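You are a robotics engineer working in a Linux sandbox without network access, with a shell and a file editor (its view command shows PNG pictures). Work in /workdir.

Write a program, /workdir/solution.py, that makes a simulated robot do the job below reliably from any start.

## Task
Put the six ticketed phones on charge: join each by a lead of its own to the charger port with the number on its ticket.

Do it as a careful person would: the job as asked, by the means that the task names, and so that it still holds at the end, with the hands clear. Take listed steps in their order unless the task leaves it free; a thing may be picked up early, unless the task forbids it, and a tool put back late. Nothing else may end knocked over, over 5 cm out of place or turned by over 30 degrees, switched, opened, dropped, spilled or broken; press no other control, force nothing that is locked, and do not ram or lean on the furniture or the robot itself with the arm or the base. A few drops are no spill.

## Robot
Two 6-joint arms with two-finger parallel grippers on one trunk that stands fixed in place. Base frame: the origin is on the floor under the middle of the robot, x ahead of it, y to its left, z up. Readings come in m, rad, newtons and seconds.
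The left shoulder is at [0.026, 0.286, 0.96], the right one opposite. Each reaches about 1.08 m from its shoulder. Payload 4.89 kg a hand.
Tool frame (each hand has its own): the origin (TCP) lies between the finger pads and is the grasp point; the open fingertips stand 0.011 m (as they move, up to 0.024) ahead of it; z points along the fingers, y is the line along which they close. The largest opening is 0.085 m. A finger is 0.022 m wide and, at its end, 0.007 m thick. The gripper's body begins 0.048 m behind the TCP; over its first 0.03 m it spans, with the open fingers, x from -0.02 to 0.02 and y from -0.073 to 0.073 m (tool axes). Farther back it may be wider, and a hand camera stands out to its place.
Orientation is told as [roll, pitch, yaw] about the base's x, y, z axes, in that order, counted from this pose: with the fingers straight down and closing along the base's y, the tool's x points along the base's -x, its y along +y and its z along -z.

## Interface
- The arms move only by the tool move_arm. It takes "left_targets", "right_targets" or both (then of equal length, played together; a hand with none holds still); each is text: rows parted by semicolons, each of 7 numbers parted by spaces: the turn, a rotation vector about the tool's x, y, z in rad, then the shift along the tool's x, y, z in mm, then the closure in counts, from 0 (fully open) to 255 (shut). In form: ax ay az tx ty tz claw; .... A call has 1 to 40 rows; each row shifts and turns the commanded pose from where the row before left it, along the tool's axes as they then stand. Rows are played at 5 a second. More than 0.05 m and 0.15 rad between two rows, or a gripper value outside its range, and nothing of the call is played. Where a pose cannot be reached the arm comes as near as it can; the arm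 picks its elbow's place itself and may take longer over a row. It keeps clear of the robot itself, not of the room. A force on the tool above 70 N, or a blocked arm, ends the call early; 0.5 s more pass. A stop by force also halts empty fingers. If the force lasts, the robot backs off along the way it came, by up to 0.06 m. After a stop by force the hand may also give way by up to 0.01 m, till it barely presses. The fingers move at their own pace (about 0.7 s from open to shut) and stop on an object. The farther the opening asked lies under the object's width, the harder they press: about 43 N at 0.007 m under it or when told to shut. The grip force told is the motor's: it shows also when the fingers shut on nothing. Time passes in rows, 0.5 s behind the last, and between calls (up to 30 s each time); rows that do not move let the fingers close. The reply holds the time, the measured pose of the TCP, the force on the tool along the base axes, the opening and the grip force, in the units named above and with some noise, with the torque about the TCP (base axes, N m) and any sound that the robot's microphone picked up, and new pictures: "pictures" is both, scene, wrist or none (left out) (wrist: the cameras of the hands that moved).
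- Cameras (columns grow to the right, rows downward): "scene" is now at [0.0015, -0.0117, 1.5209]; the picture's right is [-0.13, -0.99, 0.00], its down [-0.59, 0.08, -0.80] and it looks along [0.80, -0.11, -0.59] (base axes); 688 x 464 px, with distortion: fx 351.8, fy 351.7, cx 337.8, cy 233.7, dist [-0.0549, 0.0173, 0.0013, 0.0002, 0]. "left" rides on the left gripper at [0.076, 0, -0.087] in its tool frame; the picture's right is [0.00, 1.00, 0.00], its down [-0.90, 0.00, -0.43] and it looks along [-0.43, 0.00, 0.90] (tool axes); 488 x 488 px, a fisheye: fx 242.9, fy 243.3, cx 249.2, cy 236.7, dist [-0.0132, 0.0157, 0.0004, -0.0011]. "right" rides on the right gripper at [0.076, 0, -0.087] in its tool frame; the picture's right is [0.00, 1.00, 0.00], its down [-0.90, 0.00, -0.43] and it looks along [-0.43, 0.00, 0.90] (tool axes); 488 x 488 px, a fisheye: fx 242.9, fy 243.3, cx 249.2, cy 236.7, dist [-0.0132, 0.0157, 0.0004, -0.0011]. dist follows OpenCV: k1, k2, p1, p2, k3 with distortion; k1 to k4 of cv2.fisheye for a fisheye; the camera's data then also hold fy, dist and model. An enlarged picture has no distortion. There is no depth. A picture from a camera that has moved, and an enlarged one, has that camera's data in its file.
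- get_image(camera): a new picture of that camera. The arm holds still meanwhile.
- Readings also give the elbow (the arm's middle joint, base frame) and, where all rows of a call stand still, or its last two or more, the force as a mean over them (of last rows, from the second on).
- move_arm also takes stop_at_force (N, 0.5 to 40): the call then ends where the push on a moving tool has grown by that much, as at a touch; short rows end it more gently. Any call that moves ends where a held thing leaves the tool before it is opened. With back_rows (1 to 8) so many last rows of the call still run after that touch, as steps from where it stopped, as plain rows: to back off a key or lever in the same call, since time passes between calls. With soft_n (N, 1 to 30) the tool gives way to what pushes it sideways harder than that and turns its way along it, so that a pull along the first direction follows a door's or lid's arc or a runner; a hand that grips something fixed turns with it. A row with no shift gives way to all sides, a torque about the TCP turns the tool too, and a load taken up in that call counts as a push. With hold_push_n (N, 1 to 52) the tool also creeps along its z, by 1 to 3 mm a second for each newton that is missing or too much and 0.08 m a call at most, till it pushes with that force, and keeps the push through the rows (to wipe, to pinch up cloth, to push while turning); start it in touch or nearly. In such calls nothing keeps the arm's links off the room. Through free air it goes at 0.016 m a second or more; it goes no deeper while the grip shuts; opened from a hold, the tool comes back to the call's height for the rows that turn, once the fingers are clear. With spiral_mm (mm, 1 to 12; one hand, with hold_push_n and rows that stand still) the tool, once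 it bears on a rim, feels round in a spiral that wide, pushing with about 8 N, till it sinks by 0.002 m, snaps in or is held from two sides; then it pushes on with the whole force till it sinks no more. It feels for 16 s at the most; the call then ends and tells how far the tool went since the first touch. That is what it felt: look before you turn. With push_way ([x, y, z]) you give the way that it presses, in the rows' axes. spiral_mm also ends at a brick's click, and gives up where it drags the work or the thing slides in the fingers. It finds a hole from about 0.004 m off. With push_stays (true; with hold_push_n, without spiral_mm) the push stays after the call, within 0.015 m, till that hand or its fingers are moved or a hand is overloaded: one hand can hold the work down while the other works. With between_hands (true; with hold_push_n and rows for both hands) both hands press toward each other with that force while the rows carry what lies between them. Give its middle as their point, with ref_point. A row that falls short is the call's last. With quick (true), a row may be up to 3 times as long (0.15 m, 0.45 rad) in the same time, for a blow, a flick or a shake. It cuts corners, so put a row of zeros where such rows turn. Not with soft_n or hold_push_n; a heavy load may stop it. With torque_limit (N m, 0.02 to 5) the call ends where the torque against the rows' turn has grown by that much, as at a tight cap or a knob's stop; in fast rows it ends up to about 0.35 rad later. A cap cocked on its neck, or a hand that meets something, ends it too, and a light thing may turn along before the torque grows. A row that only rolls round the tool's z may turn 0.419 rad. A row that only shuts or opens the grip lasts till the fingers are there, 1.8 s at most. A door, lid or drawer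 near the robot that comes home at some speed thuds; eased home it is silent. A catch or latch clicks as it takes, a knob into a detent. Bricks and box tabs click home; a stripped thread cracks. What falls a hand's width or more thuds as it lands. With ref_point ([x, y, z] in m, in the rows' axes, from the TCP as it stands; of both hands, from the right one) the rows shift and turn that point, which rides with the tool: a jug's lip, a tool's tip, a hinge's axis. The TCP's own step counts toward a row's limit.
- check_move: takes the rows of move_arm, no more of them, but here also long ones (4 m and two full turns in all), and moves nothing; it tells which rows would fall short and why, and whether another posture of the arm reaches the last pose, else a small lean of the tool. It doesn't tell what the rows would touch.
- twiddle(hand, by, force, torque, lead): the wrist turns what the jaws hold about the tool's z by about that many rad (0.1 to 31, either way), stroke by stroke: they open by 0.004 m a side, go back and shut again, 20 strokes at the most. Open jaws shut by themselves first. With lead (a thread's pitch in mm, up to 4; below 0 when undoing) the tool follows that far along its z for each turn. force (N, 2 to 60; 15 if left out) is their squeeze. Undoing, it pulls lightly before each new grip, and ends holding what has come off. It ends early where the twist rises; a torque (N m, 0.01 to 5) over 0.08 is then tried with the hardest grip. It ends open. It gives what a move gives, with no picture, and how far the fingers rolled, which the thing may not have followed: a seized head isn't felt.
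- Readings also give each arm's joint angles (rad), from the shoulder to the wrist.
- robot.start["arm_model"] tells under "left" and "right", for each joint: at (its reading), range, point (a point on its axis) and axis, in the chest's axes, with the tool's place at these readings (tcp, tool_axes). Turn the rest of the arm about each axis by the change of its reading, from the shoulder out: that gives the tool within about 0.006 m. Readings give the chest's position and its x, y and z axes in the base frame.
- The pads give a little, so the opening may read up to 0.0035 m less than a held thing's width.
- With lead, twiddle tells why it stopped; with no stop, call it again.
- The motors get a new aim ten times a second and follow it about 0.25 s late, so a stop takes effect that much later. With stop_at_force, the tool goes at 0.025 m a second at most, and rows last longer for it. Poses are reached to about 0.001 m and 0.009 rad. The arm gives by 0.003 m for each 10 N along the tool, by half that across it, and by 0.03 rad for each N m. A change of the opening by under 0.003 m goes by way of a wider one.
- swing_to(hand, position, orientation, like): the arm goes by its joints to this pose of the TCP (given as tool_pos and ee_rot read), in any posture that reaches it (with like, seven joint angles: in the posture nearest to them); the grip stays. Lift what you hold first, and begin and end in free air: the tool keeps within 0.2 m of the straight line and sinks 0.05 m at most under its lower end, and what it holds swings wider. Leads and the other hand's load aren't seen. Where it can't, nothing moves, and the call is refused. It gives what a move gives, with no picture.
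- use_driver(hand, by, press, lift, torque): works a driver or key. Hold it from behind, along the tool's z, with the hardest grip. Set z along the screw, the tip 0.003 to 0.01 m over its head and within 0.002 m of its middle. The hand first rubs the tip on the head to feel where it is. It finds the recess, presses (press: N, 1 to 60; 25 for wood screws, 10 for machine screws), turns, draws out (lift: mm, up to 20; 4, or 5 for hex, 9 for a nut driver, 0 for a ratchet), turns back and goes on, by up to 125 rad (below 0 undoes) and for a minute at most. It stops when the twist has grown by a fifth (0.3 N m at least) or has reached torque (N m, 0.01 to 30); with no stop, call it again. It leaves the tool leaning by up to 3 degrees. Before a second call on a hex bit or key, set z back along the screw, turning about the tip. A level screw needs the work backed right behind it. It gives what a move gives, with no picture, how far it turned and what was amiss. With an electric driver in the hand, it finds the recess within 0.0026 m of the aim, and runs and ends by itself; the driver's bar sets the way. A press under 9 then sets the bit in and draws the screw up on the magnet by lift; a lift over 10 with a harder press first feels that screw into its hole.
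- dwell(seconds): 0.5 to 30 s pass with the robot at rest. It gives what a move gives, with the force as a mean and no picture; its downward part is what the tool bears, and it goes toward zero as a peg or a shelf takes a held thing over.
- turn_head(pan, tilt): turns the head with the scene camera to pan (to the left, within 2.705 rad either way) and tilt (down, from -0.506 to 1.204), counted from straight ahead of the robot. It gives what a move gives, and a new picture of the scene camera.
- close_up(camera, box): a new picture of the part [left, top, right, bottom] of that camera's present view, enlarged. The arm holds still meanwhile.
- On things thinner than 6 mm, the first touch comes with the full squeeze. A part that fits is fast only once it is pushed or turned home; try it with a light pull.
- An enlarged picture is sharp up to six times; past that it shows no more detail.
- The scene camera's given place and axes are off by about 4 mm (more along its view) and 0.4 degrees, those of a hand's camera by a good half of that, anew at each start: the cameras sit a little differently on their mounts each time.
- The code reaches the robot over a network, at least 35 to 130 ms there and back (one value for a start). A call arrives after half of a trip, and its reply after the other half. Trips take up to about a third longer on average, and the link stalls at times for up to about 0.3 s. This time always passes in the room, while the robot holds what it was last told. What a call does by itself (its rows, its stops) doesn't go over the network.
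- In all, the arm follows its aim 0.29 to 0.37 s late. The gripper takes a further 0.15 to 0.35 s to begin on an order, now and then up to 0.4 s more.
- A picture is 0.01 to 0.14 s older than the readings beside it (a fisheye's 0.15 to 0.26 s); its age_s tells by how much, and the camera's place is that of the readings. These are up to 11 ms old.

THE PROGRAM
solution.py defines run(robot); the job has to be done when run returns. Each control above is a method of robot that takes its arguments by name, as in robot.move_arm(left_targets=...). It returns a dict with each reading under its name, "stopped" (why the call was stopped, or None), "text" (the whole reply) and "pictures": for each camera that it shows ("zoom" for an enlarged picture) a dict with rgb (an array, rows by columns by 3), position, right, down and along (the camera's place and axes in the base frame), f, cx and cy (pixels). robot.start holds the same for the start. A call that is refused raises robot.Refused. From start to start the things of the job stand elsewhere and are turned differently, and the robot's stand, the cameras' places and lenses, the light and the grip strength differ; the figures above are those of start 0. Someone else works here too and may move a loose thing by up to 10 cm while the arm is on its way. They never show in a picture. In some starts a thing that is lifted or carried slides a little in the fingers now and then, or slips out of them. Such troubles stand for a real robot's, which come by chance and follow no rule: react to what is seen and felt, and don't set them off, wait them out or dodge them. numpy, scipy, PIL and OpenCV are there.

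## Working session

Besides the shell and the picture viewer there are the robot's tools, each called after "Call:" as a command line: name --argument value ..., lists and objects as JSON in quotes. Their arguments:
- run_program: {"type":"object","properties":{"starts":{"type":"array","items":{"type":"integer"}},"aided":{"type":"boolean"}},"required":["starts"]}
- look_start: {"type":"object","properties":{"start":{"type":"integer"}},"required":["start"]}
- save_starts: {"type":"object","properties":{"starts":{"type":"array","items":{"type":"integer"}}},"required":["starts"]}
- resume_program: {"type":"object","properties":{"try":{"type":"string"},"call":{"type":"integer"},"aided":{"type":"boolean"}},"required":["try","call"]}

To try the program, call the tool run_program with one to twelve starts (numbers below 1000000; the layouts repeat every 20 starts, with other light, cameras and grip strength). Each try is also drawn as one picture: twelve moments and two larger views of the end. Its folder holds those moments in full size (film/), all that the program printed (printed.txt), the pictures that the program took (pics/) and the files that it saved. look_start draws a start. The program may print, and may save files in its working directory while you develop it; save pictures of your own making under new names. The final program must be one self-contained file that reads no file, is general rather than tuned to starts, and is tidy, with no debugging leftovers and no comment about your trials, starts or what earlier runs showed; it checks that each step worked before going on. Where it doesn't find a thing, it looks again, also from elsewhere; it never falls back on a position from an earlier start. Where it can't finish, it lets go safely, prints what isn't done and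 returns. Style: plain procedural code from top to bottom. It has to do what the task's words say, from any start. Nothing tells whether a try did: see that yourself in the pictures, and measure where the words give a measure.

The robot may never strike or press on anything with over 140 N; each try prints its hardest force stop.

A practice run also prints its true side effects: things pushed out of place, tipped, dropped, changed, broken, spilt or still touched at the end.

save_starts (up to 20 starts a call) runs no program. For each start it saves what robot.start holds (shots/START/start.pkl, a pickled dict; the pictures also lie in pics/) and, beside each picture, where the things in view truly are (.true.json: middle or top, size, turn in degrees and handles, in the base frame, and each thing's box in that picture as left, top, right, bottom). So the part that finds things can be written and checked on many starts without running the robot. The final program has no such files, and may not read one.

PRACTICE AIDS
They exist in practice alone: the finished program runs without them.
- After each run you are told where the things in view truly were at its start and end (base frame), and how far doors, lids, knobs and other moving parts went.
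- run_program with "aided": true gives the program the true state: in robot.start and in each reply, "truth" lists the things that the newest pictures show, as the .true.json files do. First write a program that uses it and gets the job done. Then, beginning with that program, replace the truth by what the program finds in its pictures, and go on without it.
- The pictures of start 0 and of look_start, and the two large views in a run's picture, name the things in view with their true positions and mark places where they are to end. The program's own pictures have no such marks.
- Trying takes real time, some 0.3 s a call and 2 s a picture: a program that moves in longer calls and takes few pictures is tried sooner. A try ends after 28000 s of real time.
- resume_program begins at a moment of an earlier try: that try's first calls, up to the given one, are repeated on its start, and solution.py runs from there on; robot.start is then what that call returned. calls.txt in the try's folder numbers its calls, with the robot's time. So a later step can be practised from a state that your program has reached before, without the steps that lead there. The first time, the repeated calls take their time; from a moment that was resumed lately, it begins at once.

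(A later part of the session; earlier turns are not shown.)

```bash
cd /workdir; cat src/d_station* src/e_plugs*
```

```text
# ================================================================ finding and reading the station
def digit_template(digit, size, step):
    """A dark digit with a pale margin, at the scale of a grid."""
    fine = cv2.resize(DIGITS[digit], (round(size["width"] / step) * 4, round(size["height"] / step) * 4))
    margin = 4 * max(1, round(0.003 / step))
    fine = np.pad(fine, ((margin, margin), (2 * margin, 2 * margin)))
    return 1 - cv2.resize(fine, None, fx=0.25, fy=0.25, interpolation=cv2.INTER_AREA)


def match(image, template):
    """Normalised correlation with the template's middle at each pixel."""
    rows, cols = template.shape
    padded = cv2.copyMakeBorder(image, rows // 2, (rows - 1) // 2, cols // 2, (cols - 1) // 2,
                                cv2.BORDER_REPLICATE)
    return cv2.matchTemplate(padded, template, cv2.TM_CCOEFF_NORMED)


def ticket_row(pic, centre):
    """The station's pose from the row of six ticket digits, or None."""
    step, best = 0.002, (0, None, None, None)
    templates = [digit_template(d, TICKET_DIGIT, step) for d in range(6)]
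    shifts = np.round(-PHONE_Y / step).astype(int)
    for yaw in np.radians(np.arange(-21, 22, 3)):
        points = flat_grid(centre, yaw, 1.3, 0.6, step)
        rgb, seen = sample(pic, points)
        likeness = np.max([match(rgb.mean(2), t) for t in templates], 0) * seen
        wide = cv2.dilate(likeness, np.ones((7, 7)))
        row, col, score = peak(np.mean([np.roll(wide, -s, 1) for s in shifts], 0))
        if score > best[0]:
            best = (score, points, likeness, (row, col))
    score, points, likeness, place = best
    if score < 0.6:
        return None
    found = []
    for shift in shifts:
        part, r0, c0 = window(likeness, place[0], place[1] + shift, 8, 8)
        if part.size == 0 or part.max() < 0.45:
            return None
        row, col, _ = peak(part)
        found.append(grid_point(points, r0 + row, c0 + col))
    slope, middle = np.polyfit(PHONE_Y, np.array(found), 1)
    yaw = np.arctan2(-slope[0], slope[1])
    note("row score %.2f scale %.3f" % (score, np.linalg.norm(slope)))  #DBG
    return dict(origin=middle - about_z(yaw) @ [TICKET_DIGIT["x"], 0, TICKET_DIGIT["z"]], yaw=yaw)


def digit_scores(pic, station, y, size, dark):
    """How much the digit printed at this place looks like each of 1 to 6."""
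    step = size["height"] / 80
    centre = in_base(station, size["x"], y, size["z"])
    rgb, _ = sample(pic, flat_grid(centre, station["yaw"], 2.2 * size["width"], 1.6 * size["height"], step))
    grey = rgb.mean(2)
    low, high = np.percentile(window(grey, grey.shape[0] / 2, grey.shape[1] / 2, 36, 22)[0], [8, 92])
    ink = (grey < (low + high) / 2) == dark
    _, labels, stats, middles = cv2.connectedComponentsWithStats(ink.astype(np.uint8))
    fitting = [k for k in range(1, len(stats)) if 60 < stats[k, 3] < 100 and stats[k, 4] > 400
               and abs(middles[k, 0] / grey.shape[1] - 0.5) < 0.22]
    if not fitting:
        return np.zeros(6)
    k = min(fitting, key=lambda k: abs(middles[k, 0] / grey.shape[1] - 0.5))
    left, top, width, height = stats[k, :4]
    shape = cv2.resize((labels == k)[top:top + height, left:left + width].astype(np.float32), (10, 14),
                       interpolation=cv2.INTER_AREA)
    return np.nan_to_num([np.corrcoef(shape.ravel(), d.ravel())[0, 1] for d in DIGITS])


def numbers_from(scores, least):
    """Give each of six digits a different number; None if the reading is doubtful."""
    scores = np.array(scores)
    rows, cols = linear_sum_assignment(-scores)
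    note("digits", cols + 1, np.round(scores[rows, cols], 2), np.round(np.sort(scores, 1)[:, -2], 2))  #DBG
    return [int(c) + 1 for c in cols] if np.sort(scores[rows, cols])[1] > least else None


def find_station(robot, pan, tilt):
    """Find the station in one view of the head camera and read the tickets and the port numbers."""
    view = robot.turn_head(pan=pan, tilt=tilt)["pictures"]["scene"]
    centre = about_z(pan / 2) @ [0.78, 0, TABLE_GUESS + TICKET_DIGIT["z"]]
    station = ticket_row(scene_picture(robot, view, outline(centre, pan / 2, 1.0, 0.4)), centre)
    if station is None:
        return None
    tickets = []
    for rack in (PHONE_Y[:3], PHONE_Y[3:]):
        middle = in_base(station, TICKET_DIGIT["x"], rack[1], TICKET_DIGIT["z"])
        pic = scene_picture(robot, view, outline(middle, station["yaw"], 0.25, 0.1))
        tickets += [digit_scores(pic, station, y, TICKET_DIGIT, True) for y in rack]
    middle = in_base(station, PORT_DIGIT["x"], 0, PORT_DIGIT["z"])
    pic = scene_picture(robot, view, outline(middle, station["yaw"], 0.2, 0.1))
    station["tickets"] = numbers_from(tickets, 0.6)
    station["port_numbers"] = numbers_from([digit_scores(pic, station, y, PORT_DIGIT, False) for y in PORT_Y], 0.3)
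    return station if station["tickets"] and station["port_numbers"] else None


def box_sum(image, width, height, step):
    """Sum of an image over a centred box whose sides need not be whole pixels."""
    sides = []
    for half in (width / 2 / step, height / 2 / step):
        at = np.arange(-np.ceil(half), np.ceil(half) + 1)
        sides.append(np.clip(half + 0.5 - np.abs(at), 0, 1).astype(np.float32))
    return cv2.sepFilter2D(image, -1, *sides, borderType=cv2.BORDER_REPLICATE) * step ** 2


def socket_map(pic, centre, yaw, kind, width, height):
    """How much each point of an upright face looks like a socket: dark within a pale rim."""
    step = 0.00015
    points = grid(centre, -about_z(yaw)[:, 1], np.array([0, 0, -1.0]), width, height, step)
    rgb, seen = sample(pic, points)
    light = np.log(rgb.mean(2) + 8)
    w, h = PLUGS[kind]["socket_inside"]
    sizes = [(w + grow, h + grow) for grow in (-0.0018, 0, 0.0014, 0.003)]
    sums = [box_sum(light, a, b, step) for a, b in sizes]
    inner, rim, outer = [(sums[i + 1] - sums[i]) / (np.prod(sizes[i + 1]) - np.prod(sizes[i])) for i in range(3)]
    score = np.minimum(rim - inner, 1) + (rim - outer if kind == "large" else 0)
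    return points, score * seen, step


def find_socket(pic, guess, yaw, kind, slack):
    """The point of the face through guess at which a socket shows, and how plainly it does."""
    points, score, step = socket_map(pic, guess, yaw, kind, 2 * slack + 0.02, 2 * slack + 0.012)
    reach = round(slack / step)
    part, r0, c0 = window(score, score.shape[0] // 2, score.shape[1] // 2, reach, reach)
    row, col, value = peak(part)
    return grid_point(points, r0 + row, c0 + col), value


def find_ports(pic, station, slack):
    """Points on the lines of sight to those of the charger's ports that show in a picture. The station may
    be up to slack away from where it is thought to be."""
    rows = []
    for depth in np.arange(-slack, slack + 0.001, 0.004):
        centre = in_base(station, depth, 0, PLUGS["large"]["socket_z"])
        points, score, step = socket_map(pic, centre, station["yaw"], "large", 0.16 + 2 * slack, 0.012 + 2 * slack)
        shifts, reach = np.round(-PORT_Y / step).astype(int), round(slack / step)
        wide = cv2.dilate(score, np.ones((25, 25)))
        together = np.mean([np.roll(wide, -s, 1) for s in shifts], 0)
        part, r0, c0 = window(together, score.shape[0] // 2, score.shape[1] // 2, reach, reach)
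        row, col, likeness = peak(part)
        ports = []
        for shift in shifts:
            part, r1, c1 = window(score, r0 + row, c0 + col + shift, 30, 30)
            r, c, value = peak(part)
            if value > 0.25:
                ports.append(grid_point(points, r1 + r, c1 + c))
        rows.append((likeness, ports))
    note("ports", len(max(rows, key=lambda row: row[0])[1]), "%.2f" % max(r[0] for r in rows), int(np.argmax([r[0] for r in rows])) - len(rows) // 2)  #DBG
    return max(rows, key=lambda row: row[0])[1]


def fit_station(station, sightings):
    """Fit the station's pose and each hand camera's mounting error to the ports seen."""
    def misses(x):
        pose = dict(origin=x[:3], yaw=x[3])
        errors = dict(zip(HANDS, x[4:].reshape(2, 6)))
        out = [x[4:] / np.tile([0.003] * 3 + [0.004] * 3, 2), [(x[2] - TABLE_GUESS) / 0.005]]
        ports = np.array([in_base(pose, 0, y, PLUGS["large"]["socket_z"]) for y in PORT_Y])
        for hand, pic, pixels in sightings:
            size = np.linalg.norm(ports - pic["position"], axis=1)[:, None] / pic["f"]
            miss = ((project(corrected(pic, errors[hand]), ports) - pixels) * size / 0.00015).ravel()
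            out.append(miss / (1 + miss ** 2 / 4) ** 0.4)
        return np.concatenate(out)

    fit = least_squares(misses, [*station["origin"], station["yaw"]] + [0.0] * 12, x_scale=0.001)
    note("fit", 1000 * fit.x, "rms %.2f" % np.sqrt(np.mean(fit.fun[13:] ** 2)))  #DBG
    return (dict(origin=fit.x[:3], yaw=fit.x[3]), dict(zip(HANDS, fit.x[4:].reshape(2, 6))),
            np.sqrt(np.mean(fit.fun ** 2)))


def calibrate(robot, arms, station, hand, sightings):
    """Look at the ports from several sides with one hand; true if they fit the charger's shape."""
    arm = arms[hand]
    side = 1 if hand == "left" else -1
    good = 0
    for yaw, pitch, distance, lean in ((-0.7, -0.65, 0.22, 0.2), (-0.1, -0.85, 0.19, 0.25),
                                       (0.5, -0.5, 0.22, 0.1), (0, -0.2, 0.19, 0.05)):
        target = in_base(station, 0, 0, PLUGS["large"]["socket_z"])
        axes = tool_axes(station["yaw"] + side * yaw, pitch)
        place = viewing_place(arm, target, axes, distance, lean)
        place[2] = max(place[2], station["origin"][2] + 0.1)
        play(robot, arm, leg_rows(arm, place, axes) + still_rows(arm, 3))
        pic = hand_picture(robot, arm, outline(target, station["yaw"], 0.17 if sightings else 0.23, 0.05))
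        ports = find_ports(pic, station, 0.012 if sightings else 0.036)
        if len(ports) < 6:
            continue
        sighting = (hand, pic["uncorrected"], project(pic, ports))
        pose, errors, miss = fit_station(station, sightings + [sighting])
        if miss < 2.5:
            good += 1
            sightings.append(sighting)
            station.update(pose)
            for name in HANDS:
                arms[name]["mount_error"] = errors[name]
    return good >= 3


def front_picture(robot, arm, target, yaw, width):
    """A slanting picture of the station's front round a point."""
    axes = tool_axes(yaw, -0.5)
    play(robot, arm, leg_rows(arm, viewing_place(arm, target, axes, 0.22, 0.15), axes) + still_rows(arm, 3))
    return hand_picture(robot, arm, outline(target, yaw, width, 0.03))


def find_phone_sockets(robot, arm, station, phone_y):
    """The sockets of one rack's phones: where they show, else where the rack's shape puts them."""
    yaw, height = station["yaw"], PLUGS["small"]["socket_z"]
    pic = front_picture(robot, arm, in_base(station, 0, phone_y[1], height), yaw, 0.2)
    sockets = []
    for y in phone_y:
        socket = in_base(station, 0, y, height)
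        point, value = find_socket(pic, socket, yaw, "small", 0.004)
        if value > 0.25:
            socket = seen_at(pic, point, socket[2])
        note("socket", 1000 * (in_station(station, socket) - [0, y, height]), value)  #DBG
        sockets.append(socket)
    return sockets


# ================================================================ finding plugs on the table
def ramp(values, low, high):
    return np.clip((values - low) / (high - low), 0, 1)


def pixel_rays(pic):
    rows, cols = np.indices(pic["rgb"].shape[:2])
    rays = np.stack([(cols - pic["cx"]) / pic["f"], (rows - pic["cy"]) / pic["f"], np.ones(rows.shape)], -1)
    return rays @ camera_axes(pic).T


def box_corners(centre, yaw, size):
    signs = np.array([(i, j, k) for i in (-1, 1) for j in (-1, 1) for k in (-1, 1)])
    return centre + (signs * np.array(size) / 2) @ about_z(yaw).T


def table_mask(pic, station, seated):
    """Pixels that look at the open table: not at the station, a seated plug or the fingers."""
    rays = pixel_rays(pic)
    mask = rays[..., 2] < -0.2
    drop = np.minimum(rays[..., 2:], -0.2)
    for height in (0.0, 0.045):
        depth = (station["origin"][2] + height - pic["position"][2]) / drop
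        points = in_station(station, pic["position"] + rays * depth)
        mask &= (points[..., 0] < -0.003) | (np.abs(points[..., 1]) > STATION_HALF_WIDTH)
        if height == 0:
            mask &= np.abs(points[..., 1]) < TABLE_HALF_WIDTH + 0.05
    eye = pic["tool_axes"].T @ (pic["position"] - pic["tool_pos"])
    sight = rays @ pic["tool_axes"]
    mask &= eye[0] + sight[..., 0] * (FINGERTIP - eye[2]) / np.maximum(sight[..., 2], 0.01) > 0.012
    mask = mask.astype(np.uint8)
    for kind, socket in seated:
        size = np.array([BODY_LENGTH + 0.004, PLUGS[kind]["width"] + 0.002, PLUGS[kind]["height"] + 0.002])
        corners = box_corners(socket - about_z(station["yaw"])[:, 0] * BODY_LENGTH / 2, station["yaw"], size)
        if np.all((corners - pic["position"]) @ pic["along"] > 0.02):
            cv2.fillConvexPoly(mask, cv2.convexHull(project(pic, corners).astype(np.int32)), 0)
    return mask > 0


def colour_maps(pic, mask):
    """Per pixel, from 0 to 1: how much it has each lead's colour, and how much it is not bare table."""
    logs = np.log(cv2.GaussianBlur(pic["rgb"].astype(np.float32), (0, 0), 0.8) + 10)
    light, red, blue = logs.mean(2), logs[..., 0] - logs[..., 1], logs[..., 2] - logs[..., 1]
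    if mask.sum() < 2000:
        return {name: np.zeros_like(light) for name in (*LEADS, "any")}
    wood = mask & (red - blue >= np.percentile((red - blue)[mask], 35))
    light, red, blue = [channel - np.median(channel[wood]) for channel in (light, red, blue)]
    bare = (mask & (np.hypot(red, blue) < 0.06) & (light > -0.6)).astype(np.float32)
    blur = 0.015 * pic["f"] / (pic["position"][2] - TABLE_GUESS) / 4
    coarse = [cv2.resize(bare * channel, None, fx=0.25, fy=0.25, interpolation=cv2.INTER_AREA)
              for channel in (1, light, red, blue)]
    weight, *sums = [cv2.GaussianBlur(channel, (0, 0), blur) for channel in coarse]
    light, red, blue = [channel - cv2.resize(total / (weight + 0.01), channel.shape[::-1])
                        for channel, total in zip((light, red, blue), sums)]
    light += 0.15 * ramp(pic["rgb"].min(2).astype(np.float32), 245, 254)  # burnt out: paler than it reads
    tint = np.hypot(red, blue)
    maps = {}
    for name, (a, b) in LEAD_TINTS.items():
        along = (red * a + blue * b) / np.hypot(a, b)
        maps[name] = ramp(along / np.hypot(a, b), 0.3, 0.55) * ramp(along / (tint + 1e-6), 0.8, 0.9)
    neutral = ramp(tint, 0.36, 0.26)
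    cold = ramp(blue - red, 0.05, 0.12) * ramp(blue, 0.0, 0.05) * neutral
    maps["white"] = cold * ramp(light, -0.02, 0.12)
    maps["grey"] = cold * ramp(light, 0.17, 0.06) * ramp(light, -0.65, -0.45)
    no_shadow = np.maximum(ramp(blue - red, 0, 0.06), ramp(light, -0.9, -1.2))
    maps["black"] = neutral * ramp(light, -0.45, -0.7) * no_shadow
    maps["any"] = np.max([*maps.values(), cold, ramp(tint, 0.15, 0.25)], 0)
    return {name: (chart * mask).astype(np.float32) for name, chart in maps.items()}


def look_up(chart, pic, points):
    """Values of a picture-sized chart at points in space, 0 outside the picture."""
    uv = project(pic, points).astype(np.float32)
    return cv2.remap(chart, uv[..., 0], uv[..., 1], cv2.INTER_LINEAR, borderValue=0)


def plug_probes(plug, eye, band):
    """Points just inside (weight above 0) and outside (below 0) of a plug's outline as seen from
    eye, in the plug's frame: origin in the middle of its body, x toward the tip. Of a plug in a
    socket only the rear part stands against the table."""
    colour, kind = plug["colour"], plug["kind"]
    w, top, half = PLUGS[kind]["width"] / 2, PLUGS[kind]["height"] / 2 - 0.0004, BODY_LENGTH / 2
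    pale = {"white": 1.5, "grey": 0.8}.get(colour, 0)  # pale flanks take on the table's tint
    foot = top * (max(pale - 0.7 * plug.get("in_socket", 0), 0) - 0.8)
    tip = half + PLUGS[kind]["metal_length"]
    probes = []
    for side in (-1, 1):
        z = foot if side * eye[1] > w else top
        for x in np.linspace(-0.8, 0.8, 7) * half:
            probes += [(x, side * (w - band), z, 1), (x, side * (w + band), z, -1)]
        z = foot if -eye[0] > half else top
        for y in (0.62 * w, 0.8 * w):
            probes += [(band - half, side * y, z, 1), (-band - half, side * (y + 0.0006), z, -1)]
        z = foot if eye[0] > half else top
        for y, beyond in ((0.3 * w, -0.4), (0.82 * w, -1)):
            probes += [(half - band, side * y, z, 1), (half + band, side * y, z, beyond)]
        for back in (0.006, 0.009, 0.012):
            probes += [(-half - back, 0, 0, 0.7), (-half - back, side * 0.006, 0, -0.7)]
        probes += [(tip + 0.004, side * 0.001, 0, -1), (0, side * 0.002, top, 1)]
    probes = np.array([probe for probe in probes if probe[0] < -0.002 or not plug.get("in_socket")])
    return probes[:, :3], probes[:, 3] / probes[probes[:, 3] > 0, 3].sum()


def best_pose(chart, pic, plug, shifts, turns, band):
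    """The plug at that one of all these shifts and turns at which it fits its colour's chart best."""
    moves = np.array([(a, b, 0) for a in shifts for b in shifts])
    best = dict(plug, score=-1)
    for yaw in plug["yaw"] + turns:
        axes = about_z(yaw)
        points, weights = plug_probes(plug, axes.T @ (pic["position"] - plug["centre"]), band)
        scores = look_up(chart, pic, plug["centre"] + (moves[:, None] + points[None]) @ axes.T) @ weights
        if scores.max() > best["score"]:
            centre = plug["centre"] + axes @ moves[scores.argmax()]
            best.update(score=float(scores.max()), centre=centre, yaw=wrap(yaw))
    return best


def lead_chart(pic, colour, place, blur=0.0004):
    """A lead's colour map, partly set where another lead may hide it, blurred by a length at a place."""
    others = np.max([pic["maps"][name] for name in LEADS if name != colour], 0)
    pixels = blur * pic["f"] / np.linalg.norm(place - pic["position"])
    return cv2.GaussianBlur(np.maximum(pic["maps"][colour], 0.4 * others), (0, 0), pixels)


def refine_pose(chart, pic, plug):
    for reach, turn, band in ((0.002, 0.12, 0.0013), (0.0007, 0.04, 0.001)):
        plug = best_pose(chart, pic, plug, np.linspace(-reach, reach, 9), np.linspace(-turn, turn, 7), band)
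    return plug


def find_plugs(pic, colour, table_z):
    """The loose plugs of one colour in a picture, each fitted as either kind."""
    rows, cols = pic["rgb"].shape[:2]
    middle = seen_at(pic, pic["position"] + pixel_rays(pic)[rows // 2, cols // 2], table_z + 0.006)
    span = min(0.6, 1.5 * cols * np.linalg.norm(middle - pic["position"]) / pic["f"])
    points = flat_grid(middle, 0, span, span, 0.001)
    disc = cv2.getStructuringElement(cv2.MORPH_ELLIPSE, (13, 13)).astype(np.float32)
    narrow = cv2.morphologyEx(look_up(pic["maps"][colour], pic, points), cv2.MORPH_TOPHAT, np.ones((31, 31)))
    solid = cv2.GaussianBlur(cv2.filter2D(narrow, -1, disc / disc.sum()), (0, 0), 2.5)
    chart = lead_chart(pic, colour, middle)
    found = []
    for _ in range(7):
        row, col, value = peak(solid)
        if value < 0.34:
            break
        cv2.circle(solid, (round(col), round(row)), 17, 0, -1)
        fits = {}
        for kind in PLUGS:
            centre = np.array([*grid_point(points, row, col)[:2], table_z + PLUGS[kind]["height"] / 2])
            plug = best_pose(chart, pic, dict(colour=colour, kind=kind, centre=centre, yaw=0.0),
                             np.linspace(-0.009, 0.009, 13), np.radians(np.arange(0, 360, 10)), 0.0018)
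            fits[kind] = refine_pose(chart, pic, plug)
        best = max(fits.values(), key=lambda plug: plug["score"])
        if best["score"] > 0.4 and in_view(pic, outline(best["centre"], best["yaw"], 0.022, 0.036)):
            found.append((best["score"], best["centre"], fits))
    kept = []
    for _, centre, fits in sorted(found, key=lambda entry: -entry[0]):
        if all(np.linalg.norm(centre - other) > 0.013 for other, _ in kept):
            kept.append((centre, fits))
    return [fits for _, fits in kept]


def seat_of(job, pic, end):
    """A plug as it sits in its socket, with how far it stands out and how far its rear stands aside."""
    yaw = job["station"]["yaw"]
    home = end["socket"] - heading(yaw) * BODY_LENGTH / 2
    chart = lead_chart(pic, end["colour"], home)
    plug = dict(colour=end["colour"], kind=end["kind"], centre=home, yaw=yaw, in_socket=True)
    plug = best_pose(chart, pic, plug, np.linspace(-0.007, 0.007, 15), np.linspace(-0.24, 0.24, 7), 0.0018)
    plug = refine_pose(chart, pic, plug)
    out = heading(yaw) @ (home - plug["centre"]) - PLUGS[end["kind"]]["flush"]
    aside = heading(yaw + np.pi / 2) @ (plug["centre"] - 0.008 * heading(plug["yaw"]) - home)
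    return plug, np.array([out, aside])


# ================================================================ choosing a grip
def follow_cable(pic, plug, table_z, length):
    """Points 3 mm apart along a plug's cable, from the boot on and as far as it shows, with their headings."""
    point, yaw = seen_at(pic, plug["centre"] - 0.02 * heading(plug["yaw"]), table_z + 0.0025), plug["yaw"]
    chart = lead_chart(pic, plug["colour"], point, 0.001)
    turns, ahead = np.linspace(-0.4, 0.4, 17), np.linspace(0.002, 0.012, 6)
    course = [(point, yaw)]
    for _ in range(round(length / 0.003)):
        probes = point - heading(yaw + turns)[:, None] * ahead[:, None]
        scores = look_up(chart, pic, probes).mean(1) - 0.15 * np.abs(turns)
        if scores.max() < 0.3:
            break
        yaw += turns[scores.argmax()]
        point = point - 0.003 * heading(yaw)
        course.append((point, yaw))
    return course


def clutter_round(job, pic, plug, course):
    """Points round a plug, one for each square millimetre: those taken by other things, those taken by
    things taller than a cable on the table, by the station, by the charger, and those on top of the lead."""
    shape, station = PLUGS[plug["kind"]], job["station"]
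    flat = flat_grid(at_height(plug["centre"] - 0.04 * heading(plug["yaw"]), station["origin"][2]),
                     plug["yaw"], 0.14, 0.14, 0.001)
    along, across, _ = np.moveaxis((flat - plug["centre"]) @ about_z(plug["yaw"]), -1, 0)
    body = (np.abs(across) < shape["width"] / 2) & (np.abs(along) < BODY_LENGTH / 2)
    lead = body | (np.abs(across) < np.where(along > 0, shape["width"], BOOT_WIDTH) / 2) & (np.abs(along) < 0.021)
    for point, _ in course:
        lead |= np.linalg.norm((flat - point)[..., :2], axis=-1) < 0.0022
    distance = 0.001 * cv2.distanceTransform((~lead).astype(np.uint8), cv2.DIST_L2, 5)

    low, top = flat + [0, 0, 0.003], flat + [0, 0, shape["height"]]
    own = cv2.dilate(look_up(pic["maps"][plug["colour"]], pic, low), np.ones((3, 3))) > 0.3
    taken = (look_up(pic["maps"]["any"], pic, low) > 0.5) & (distance > np.where(own, 0.0048, 0.0021))
    disc = cv2.getStructuringElement(cv2.MORPH_ELLIPSE, (7, 7))
    tall = cv2.morphologyEx(taken.astype(np.uint8), cv2.MORPH_OPEN, disc) > 0
    for end in job["ends"]:
        if end["seated"]:
            tall |= taken & (np.linalg.norm(low - end["socket"], axis=-1) < 0.1)
    unseen = look_up(pic["mask"].astype(np.float32), pic, low) < 0.5
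    others = np.max([pic["maps"][name] for name in LEADS if name != plug["colour"]], 0)
    hidden = others * (pic["maps"][plug["colour"]] < 0.3)
    inner = (np.abs(across) < shape["width"] / 2 - 0.0005) & (np.abs(along) < BODY_LENGTH / 2 - 0.0015)
    x, y, _ = np.moveaxis(in_station(station, flat), -1, 0)
    return dict(taken=flat[taken | unseen], tall=flat[tall | unseen],
                barred=flat[(x > -0.003) & (np.abs(y) < STATION_HALF_WIDTH)],
                charger=flat[(x > -0.001) & (np.abs(y) < CHARGER_HALF_WIDTH)],
                on_body=flat[inner & (look_up(hidden, pic, top) > 0.5)],
                on_cable=[look_up(hidden, pic, point[None, None])[0, 0] > 0.5 for point, _ in course])


def choose_grip(job, pic, plug, tried):
    """Where along a plug or its cable, and how far over the table, the fingers meet the least clutter.
    A grip that is fit for plugging in is called true; the others serve to bring the plug into the clear."""
    course = follow_cable(pic, plug, job["station"]["origin"][2], 0.078)
    clutter = clutter_round(job, pic, plug, course)
    places = [(shift, plug["centre"] + shift * heading(plug["yaw"]), plug["yaw"],
               PLUGS[plug["kind"]]["width"] if shift > -0.0245 else BOOT_WIDTH, 0)
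              for shift in np.arange(-30, 4) * 0.001]
    places += [(-0.02 - 0.003 * i, *course[i], CABLE_WIDTH, 20 * any(clutter["on_cable"][:i]))
               for i in range(4, len(course) - 3)]
    grips = []
    for shift, point, yaw, width, crossed in places:
        swept = np.array([FINGER_WIDTH / 2 + 0.001, width / 2 + FINGER_PLAY + FINGER_THICKNESS + 0.001, 1])
        taken, tall, barred, on_body, charger = [
            np.all(np.abs((clutter[name] - point) @ about_z(yaw)) < swept + [0, wider, 0], 1).sum()
            for name, wider in (("taken", 0), ("tall", 0), ("barred", 0), ("on_body", 0), ("charger", KNUCKLE))]
        cost = 500 * abs(shift + 0.005) + crossed + tall + 2 * max(on_body - 8, 0)
        cost += 200 * (barred > 0) + 40 * (charger > 0)
        grip = dict(shift=shift, point=point, yaw=yaw, width=width, true=False)
        if -0.0105 < shift < -0.0025:
            grips.append(dict(grip, lift=PLUGS[plug["kind"]]["height"] - GRIP_DEPTH, cost=cost + taken, true=True))
            grips.append(dict(grip, lift=0.0042, cost=cost + 14 + tall + 0.05 * taken))
        else:
            grips.append(dict(grip, lift=0.001 if width > CABLE_WIDTH else 0.0003, cost=cost + 12 + taken))
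    for grip in grips:
        grip["cost"] += 20 * sum(old["lift"] == grip["lift"] and abs(old["shift"] - grip["shift"]) < 0.008
                                 for old in tried)
    grip = min(grips, key=lambda grip: grip["cost"])
    grip["true"] &= abs(wrap(plug["yaw"] - job["station"]["yaw"])) < 2.0
    grip["covered"] = len(clutter["on_body"]) > 8
    grip["course"] = course  #DBG
    return grip


def cable_grip(job, pic, colour, near, keep_off):
    """Place and heading of a stretch of a lead's cable that has room for the fingers on both sides, near a
    point but outside the circles of keep_off; None if there is none."""
    step, best = 0.001, (170, None)
    centre = at_height(near, job["station"]["origin"][2] + CABLE_WIDTH / 2)
    for yaw in job["station"]["yaw"] + np.radians(np.arange(-90, 90, 12)):
        points = flat_grid(centre, yaw, 0.22, 0.22, step)
        line = box_sum(look_up(pic["maps"][colour], pic, points), 0.0025, 0.02, step) / (0.0025 * 0.02)
        taken = 1 - look_up(pic["mask"] - pic["maps"]["any"], pic, points)
        beside = 1e6 * (box_sum(taken, 0.028, 0.026, step) - box_sum(taken, 0.008, 0.026, step))
        cost = beside + 200 * (1 - line) + 800 * np.linalg.norm(points - centre, axis=-1)
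        for place, radius in keep_off:
            cost += 200 * (np.linalg.norm((points - place)[..., :2], axis=-1) < radius)
        row, col = np.unravel_index(cost.argmin(), cost.shape)
        if cost[row, col] < best[0]:
            best = (cost[row, col], (points[row, col], yaw))
    note("cable", colour, float(best[0]))  #DBG
    return best[1]


def in_lane(job, end, points):
    """Whether points lie behind a plug's socket, where its cable will hang once it is in."""
    x, y, _ = np.moveaxis((points - end["socket"]) @ about_z(job["station"]["yaw"]), -1, 0)
    return (np.abs(y) < 0.025) & (x > -0.11)


def overhung(job, end, points):
    """Whether points lie in the lane of a plug that is in, or that goes in before this one."""
    return np.any([in_lane(job, other, points) & (other["seated"] or other["turn"] < end["turn"])
                   for other in job["ends"]], 0)


def roomy_spot(job, pic, end):
    """The place near a plug's own in the row where the picture shows the most room to lay and grip it."""
    station, step = job["station"], 0.002
    points = flat_grid(end["row"] + [0, 0, 0.003], station["yaw"], 0.2, 0.16, step)
    taken = 1 - look_up(pic["mask"] - pic["maps"]["any"], pic, points)
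    cost = 1e6 * box_sum(taken, 0.042, 0.044, step) + 1500 * np.linalg.norm(points - end["row"], axis=-1)
    x, y, _ = np.moveaxis(in_station(station, points), -1, 0)
    cost += 1000 * ((x > ROW_X + 0.001) | (x < -0.13) | (np.abs(y) > STATION_HALF_WIDTH))
    cost += 150 * overhung(job, end, points)
    return points.reshape(-1, 3)[cost.argmin()] - [0, 0, 0.003]
```

```bash
cd /workdir; cat src/f_search* src/g_grip*
```

```text
# ================================================================ looking for a plug
def rise(job, arm):
    """Rows that lift the tool straight up to where it clears everything on the table."""
    height = job["station"]["origin"][2] + TRAVEL_HEIGHT
    return leg_rows(arm, at_height(arm["pos"], height), step=0.03) if arm["pos"][2] < height - 0.005 else []


def change_hand(job, hand):
    """Park the arm that is at work, unless it is the one wanted."""
    if job["hand"] not in (None, hand):
        arm = job["arms"][job["hand"]]
        play(job["robot"], arm, rise(job, arm) + leg_rows(arm, PARK[arm["hand"]], tool_axes(0)))
    job["hand"] = hand
    return job["arms"].get(hand)


def take_arm(job, *places):
    """The arm that reaches all these places most easily."""
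    def reach(hand):
        far = max(np.linalg.norm(place[:2] - job["arms"][hand]["column"]) for place in places)
        return far - (0.05 if hand == job["hand"] and far < 0.86 else 0)

    return change_hand(job, min(HANDS, key=reach))


def table_picture(job, arm, target, yaw, view):
    """A picture of the table round a target from above, with its colour maps."""
    distance, lean, size, back = VIEWS[view]
    target, axes = at_height(target, job["station"]["origin"][2]), tool_axes(yaw)
    rows = rise(job, arm) + leg_rows(arm, viewing_place(arm, target, axes, distance, lean), axes)
    play(job["robot"], arm, rows + still_rows(arm, 2))
    pic = hand_picture(job["robot"], arm, outline(target - back * heading(yaw), yaw, size, size))
    seated = [(end["kind"], end["socket"]) for end in job["ends"] if end["seated"] and view != "seat"]
    pic["mask"] = table_mask(pic, job["station"], seated)
    pic["maps"] = colour_maps(pic, pic["mask"])
    job["picture"] = pic
    event("wide" if view == "wide" else "close", pic["index"], seated)  #DBG
    return pic


def note_plugs(job, pic, colours):
    """Update where the loose plugs of these colours lie and how they can be gripped. Gives those seen."""
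    def near(end, plug, distance):
        return end["seen"] is not None and np.linalg.norm(end["seen"]["centre"] - plug["centre"]) < distance

    seen = []
    for colour in colours:
        ends = [end for end in job["ends"] if end["colour"] == colour and not end["seated"]]
        found = find_plugs(pic, colour, job["station"]["origin"][2]) if ends else []
        gains = np.zeros((len(ends), len(found) + 2))
        for i, end in enumerate(ends):
            for j, fits in enumerate(found):
                plug = fits[end["kind"]]
                gains[i, j] = plug["score"] - 0.7 + 0.25 * near(end, plug, 0.025)
                if len(ends) == 1:
                    gains[i, j] += 0.1
                else:
                    partner = ends[1 - i]
                    gains[i, j] += plug["score"] - fits[partner["kind"]]["score"] - 0.3 * near(partner, plug, 0.012)
        for i, j in zip(*linear_sum_assignment(-gains)):
            if gains[i, j] > 0:
                plug = found[j][ends[i]["kind"]]
                if in_view(pic, outline(plug["centre"], plug["yaw"], 0.05, 0.06)) or not near(ends[i], plug, 0.004):
                    ends[i]["seen"] = dict(plug, grip=choose_grip(job, pic, plug, ends[i]["tried"]))
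                seen.append((colour, plug["kind"]))
                event("seen", pic["index"], colour, plug["kind"], ends[i]["seen"], gains[i, j])  #DBG
    return seen


def search_places(station):
    return [in_base(station, x, y, 0) for x in (-0.1, -0.2) for y in (-0.28, -0.09, 0.09, 0.28)]


def survey(job):
    """Look over the table for the loose plugs."""
    for number, place in enumerate(search_places(job["station"])):
        if number < 4 or not all(end["seen"] for end in job["ends"]):
            note_plugs(job, table_picture(job, take_arm(job, place), place, job["station"]["yaw"], "wide"), LEADS)


def hand_yaw(job, yaw):
    """The tool's yaw for a plug with this heading: the same, or the opposite if it points back."""
    turn = wrap(yaw - job["station"]["yaw"])
    return job["station"]["yaw"] + (turn if abs(turn) < 2.0 else wrap(turn + np.pi))


def look_closely(job, end, goal):
    """Hover over a plug until it lies square under the camera. Gives the arm, or None if it is not there."""
    for _ in range(3):
        guess = end["seen"]
        arm = take_arm(job, guess["centre"] + 0.03 * heading(guess["yaw"]), goal)
        arm["claw"] = claw_for(PLUGS[end["kind"]]["width"] + 2 * FINGER_PLAY)
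        pic = table_picture(job, arm, guess["centre"], hand_yaw(job, guess["yaw"]), "plug")
        if (end["colour"], end["kind"]) not in note_plugs(job, pic, [end["colour"]]):
            return None
        plug = end["seen"]
        if np.linalg.norm(plug["centre"] - guess["centre"]) < 0.014 and abs(wrap(plug["yaw"] - guess["yaw"])) < 0.6:
            break
    return arm


def locate(job, end, goal):
    """Look for a plug where it was last seen, then round that place, then all over the table.
    Gives the arm that hovers over it, or None."""
    arm = look_closely(job, end, goal) if end["seen"] else None
    last = end["seen"]["centre"] if end["seen"] else end["row"]
    for place in [last] + sorted(search_places(job["station"]), key=lambda place: np.linalg.norm(place - last)):
        if arm:
            break
        note("search", end["colour"], end["kind"])  #DBG
        pic = table_picture(job, take_arm(job, place, goal), place, job["station"]["yaw"], "wide")
        if (end["colour"], end["kind"]) in note_plugs(job, pic, LEADS):
            arm = look_closely(job, end, goal)
    return arm


# ================================================================ gripping and moving things
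def opening_of(arm):
    return arm["reply"][arm["hand"] + "_opening"]


def holds(arm):
    return opening_of(arm) > 0.0008 and arm["claw"] == SHUT


def jammed(arm, opening):
    """Whether something keeps the fingers farther apart than they were told to be."""
    return opening_of(arm) > opening + 0.0015 or arm["reply"][arm["hand"] + "_grip_force"] > 2


def let_go(job, arm, opening):
    """Open the fingers and rise. They open wider, low down, if a plug has turned and jams between them."""
    low = arm["pos"]
    for wanted in opening + np.array([0, 0.01, 0.02]):
        arm["claw"] = claw_for(wanted)
        play(job["robot"], arm, still_rows(arm))
        if not jammed(arm, wanted):
            play(job["robot"], arm, rise(job, arm) or still_rows(arm))
            if not jammed(arm, wanted):
                return
            play(job["robot"], arm, leg_rows(arm, low, step=0.006), stop_at_force=3)
        note("JAM", 1000 * wanted, 1000 * opening_of(arm))  #DBG


def pinch(job, arm, tips, yaw, width, leeway):
    """Lower the fingertips to a point, astride a thing this wide, and shut them. They may stop up to
    leeway too high. True if they then hold something, False if they shut on nothing, None if they were
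    kept from the point; in the last two cases the hand is left free and up."""
    robot, place = job["robot"], tips + [0, 0, FINGERTIP]
    arm["claw"] = claw_for(width + 2 * FINGER_PLAY)
    above = at_height(place, job["station"]["origin"][2] + TRAVEL_HEIGHT - 0.007)
    play(robot, arm, leg_rows(arm, above, tool_axes(yaw)))
    if not arm["reply"]["stopped"]:
        play(robot, arm, leg_rows(arm, place + [0, 0, 0.011], step=0.008), stop_at_force=3)
        trim(robot, arm, place + [0, 0, 0.011], [0.0025, 0.0013, 0.002])
    if not arm["reply"]["stopped"]:
        play(robot, arm, leg_rows(arm, place, count=4), stop_at_force=3)
        trim(robot, arm, place, [0.004, 0.004, 0.0009])
    short = measured_pose(arm["reply"], arm["hand"])[0] - place
    note("pinch", 1000 * short)  #DBG
    held = None
    if np.linalg.norm(short[:2]) < 0.006 and short[2] < leeway:
        arm["claw"] = SHUT
        play(robot, arm, still_rows(arm))
        note("opening", 1000 * opening_of(arm), arm["reply"][arm["hand"] + "_grip_force"])  #DBG
        held = bool(holds(arm))
    if not held:
        let_go(job, arm, width + 2 * FINGER_PLAY)
    return held


def pinch_flat(job, arm, tips, yaw, width):
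    """Pinch over a plug whose cable may hold its rear up, and draw it down flat; true if it was caught."""
    if not pinch(job, arm, tips + [0, 0, 0.008], yaw, width, 0.002):
        return False
    for _ in range(3):
        high = measured_pose(arm["reply"], arm["hand"])[0][2] - FINGERTIP - tips[2]
        if high > 0.001 and not arm["reply"]["stopped"]:
            play(job["robot"], arm, leg_rows(arm, arm["pos"] - [0, 0, high], step=0.001), stop_at_force=25)
    note("FLAT", 1000 * (measured_pose(arm["reply"], arm["hand"])[0][2] - FINGERTIP - tips[2]))  #DBG
    return holds(arm)


def grasp(job, arm, plug, flatten):
    """Take a loose plug by its chosen grip. Gives how it is held, or None: the body's middle in the tool's
    frame, the tool's turn from the station's heading at which the plug has that heading, and whether the
    hold is fit for plugging in."""
    grip, shape, station = plug["grip"], PLUGS[plug["kind"]], job["station"]
    tips = at_height(grip["point"], station["origin"][2] + grip["lift"])
    yaw = hand_yaw(job, grip["yaw"])
    height = CABLE_WIDTH if grip["width"] == CABLE_WIDTH else shape["height"]
    if not (flatten and pinch_flat(job, arm, tips, yaw, grip["width"])
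            or pinch(job, arm, tips, yaw, grip["width"], height - grip["lift"] - 0.0008)):
        return None
    pos, axes = measured_pose(arm["reply"], arm["hand"])
    middle = axes.T @ (plug["centre"] - pos)
    middle[1] = (axes.T @ (plug["centre"] - grip["point"]))[1]
    deep = pos[2] - FINGERTIP - tips[2] < 0.0018
    return dict(middle=middle, turn=wrap(yaw - station["yaw"]) - wrap(plug["yaw"] - station["yaw"]),
                true=grip["true"] and deep and -0.002 < opening_of(arm) - shape["width"] < 0.0012)


def carry(job, arm, place, axes):
    """Take the held plug over the cables to above a place; true if it got there and is still held."""
    height = job["station"]["origin"][2] + CARRY_HEIGHT
    rows = leg_rows(arm, at_height(arm["pos"], height), step=0.015)
    rows += leg_rows(arm, at_height(place, height), axes, step=0.025)
#DBG{
    if FAULTS and RNG[0].random() < FAULTS:
        k = int(RNG[0].integers(2, len(rows) + 1))
        note("SLIP", k, len(rows))
        job["robot"].move_arm(**{arm["hand"] + "_targets": ";".join(rows[:k])}, stop_at_force=6)
        job["robot"].move_arm(**{arm["hand"] + "_targets": "0 0 0 0 0 0 180"})
        r = job["robot"].move_arm(**{arm["hand"] + "_targets": "0 0 0 0 0 0 180;0 0 0 0 0 0 180;0 0 0 0 0 0 255;0 0 0 0 0 0 255;0 0 0 0 0 0 255"})
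        arm["reply"] = r
        arm["pos"], arm["axes"] = measured_pose(r, arm["hand"])
        return False
#DBG}
    play(job["robot"], arm, rows, stop_at_force=6)
    return holds(arm) and not arm["reply"]["stopped"]


def put_down(job, arm, height):
    """Lower what is held until the tool is at a height or it touches, and leave it there with room to turn."""
    if holds(arm):
        play(job["robot"], arm, leg_rows(arm, at_height(arm["pos"], height), step=0.003), stop_at_force=3)
    let_go(job, arm, opening_of(arm) + 0.016)


def lay_down(job, arm, end, hold, spot):
    """Put the held plug on the table, pointing at the station, with its cable trailing behind it."""
    plug, yaw = end["seen"], job["station"]["yaw"]
    turn = np.clip(hold["turn"], -1.7, 1.7)
    axes = tool_axes(yaw + turn)
    place = at_height(spot, plug["centre"][2]) - axes @ hold["middle"]
    if holds(arm) and carry(job, arm, place - 0.02 * heading(yaw), axes):
        play(job["robot"], arm, leg_rows(arm, place + [0, 0, 0.012], step=0.012), stop_at_force=6)
    centre = at_height(arm["pos"] + arm["axes"] @ hold["middle"], plug["centre"][2])
    end["seen"] = dict(plug, centre=centre, yaw=yaw + turn - hold["turn"])
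    put_down(job, arm, place[2])


def move_cable(job, arm, point, yaw, shift, lift):
    """Pick a cable up at a point and put it down a little way off."""
    if pinch(job, arm, at_height(point, job["station"]["origin"][2] + 0.0003), yaw, CABLE_WIDTH, 0.0025):
        start = arm["pos"]
        rows = leg_rows(arm, start + [0, 0, lift], step=0.008)
        play(job["robot"], arm, rows + leg_rows(arm, start + shift + [0, 0, lift], step=0.008), stop_at_force=4)
        put_down(job, arm, start[2] + 0.003)


def uncover(job, arm, end):
    """Move aside the cable that lies on a plug; false if it is not free to be moved."""
    plug, station = end["seen"], job["station"]
    pic = table_picture(job, arm, plug["centre"], station["yaw"], "wide")
    points = flat_grid(plug["centre"], plug["yaw"], 0.02, 0.028, 0.001)
    shares = {colour: look_up(pic["maps"][colour], pic, points) for colour in LEADS if colour != end["colour"]}
    colour = max(shares, key=lambda colour: shares[colour].sum())
    others = [other for other in job["ends"] if other["colour"] == colour]
    if shares[colour].sum() < 15 or any(other["seated"] for other in others):
        return False
    keep_off = [(plug["centre"], 0.02)] + [(other["seen"]["centre"], 0.07) for other in others if other["seen"]]
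    found = cable_grip(job, pic, colour, plug["centre"], keep_off)
    if found is None:
        return False
    point, yaw = found
    across = heading(yaw + np.pi / 2)
    side = (np.average(points.reshape(-1, 3), 0, shares[colour].ravel()) - plug["centre"]) @ across
    note("UNCOVER", end["colour"], end["kind"], colour, 1000 * in_station(station, point), float(yaw), 1000 * side)  #DBG
    move_cable(job, arm, point, yaw, np.copysign(0.04, side) * across, 0.025)
    return True


def draw_out(job, end):
    """Draw a lead a little way along its cable, to bring a plug that hides or is wedged into the open."""
    station = job["station"]
    last = end["seen"]["centre"] if end["seen"] else end["row"]
    middle = in_base(station, -0.11, in_station(station, last)[1], 0)
    arm = take_arm(job, middle, last)
    pic = table_picture(job, arm, middle, station["yaw"], "wide")
    keep_off = [(last, 0.035)] + end["drawn"][-1:]
    for other in job["ends"]:
        if other["colour"] == end["colour"] and other is not end and other["seen"]:
            course = follow_cable(pic, other["seen"], station["origin"][2], 0.15 if other["seated"] else 0.1)
            keep_off += [(point, 0.012) for point, _ in course[::4]]
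            keep_off += [(other["socket"], 0.11)] * other["seated"]
    found = cable_grip(job, pic, end["colour"], last, keep_off)
    if found:
        point, yaw = found
        end["drawn"].append((point, 0.03))
        shift = np.copysign(0.04, (point - last) @ heading(yaw)) * heading(yaw)
        if in_station(station, last + shift)[0] < -0.17:
            shift = 0.04 * heading(station["yaw"])
        note("DRAW", end["colour"], end["kind"], 1000 * in_station(station, point), float(yaw))  #DBG
        move_cable(job, arm, point, yaw, shift, 0.02)
    else:
        end["drawn"] = []


def take_up(job, arm, end):
    """Grip the plug under the hand, or work it free first, and slide it out from under any cable that it
    would lift. Gives how it is held, or None."""
    plug = end["seen"]
    grip = plug["grip"]
    note("GRIP", end["colour"], end["kind"], arm["hand"], 1000 * in_station(job["station"], plug["centre"])[:2], float(plug["yaw"]), "s%.0f l%.0f t%d c%.0f cov%d" % (1000 * grip["shift"], 1000 * grip["lift"], grip["true"], grip["cost"], grip["covered"]))  #DBG
    end["uncovering"] = grip["covered"] and not end["uncovering"]
    if end["uncovering"] and uncover(job, arm, end):
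        return None
    if grip["cost"] > 85:
        end["tried"] = []
        draw_out(job, end)
        return None
    hold = grasp(job, arm, plug, end["failed"] and grip["true"])
    end["failed"] &= not grip["true"]
    end["tried"] = [] if hold else end["tried"] + [grip]
    beneath = any(other["seated"] and np.linalg.norm(other["socket"] - plug["centre"]) < 0.05
                  for other in job["ends"])
    if hold and (grip["covered"] or beneath):
        back = arm["pos"] - 0.03 * heading(grip["yaw"]) + [0, 0, 0.005]
        play(job["robot"], arm, leg_rows(arm, back, step=0.006), stop_at_force=3)
    return hold
```

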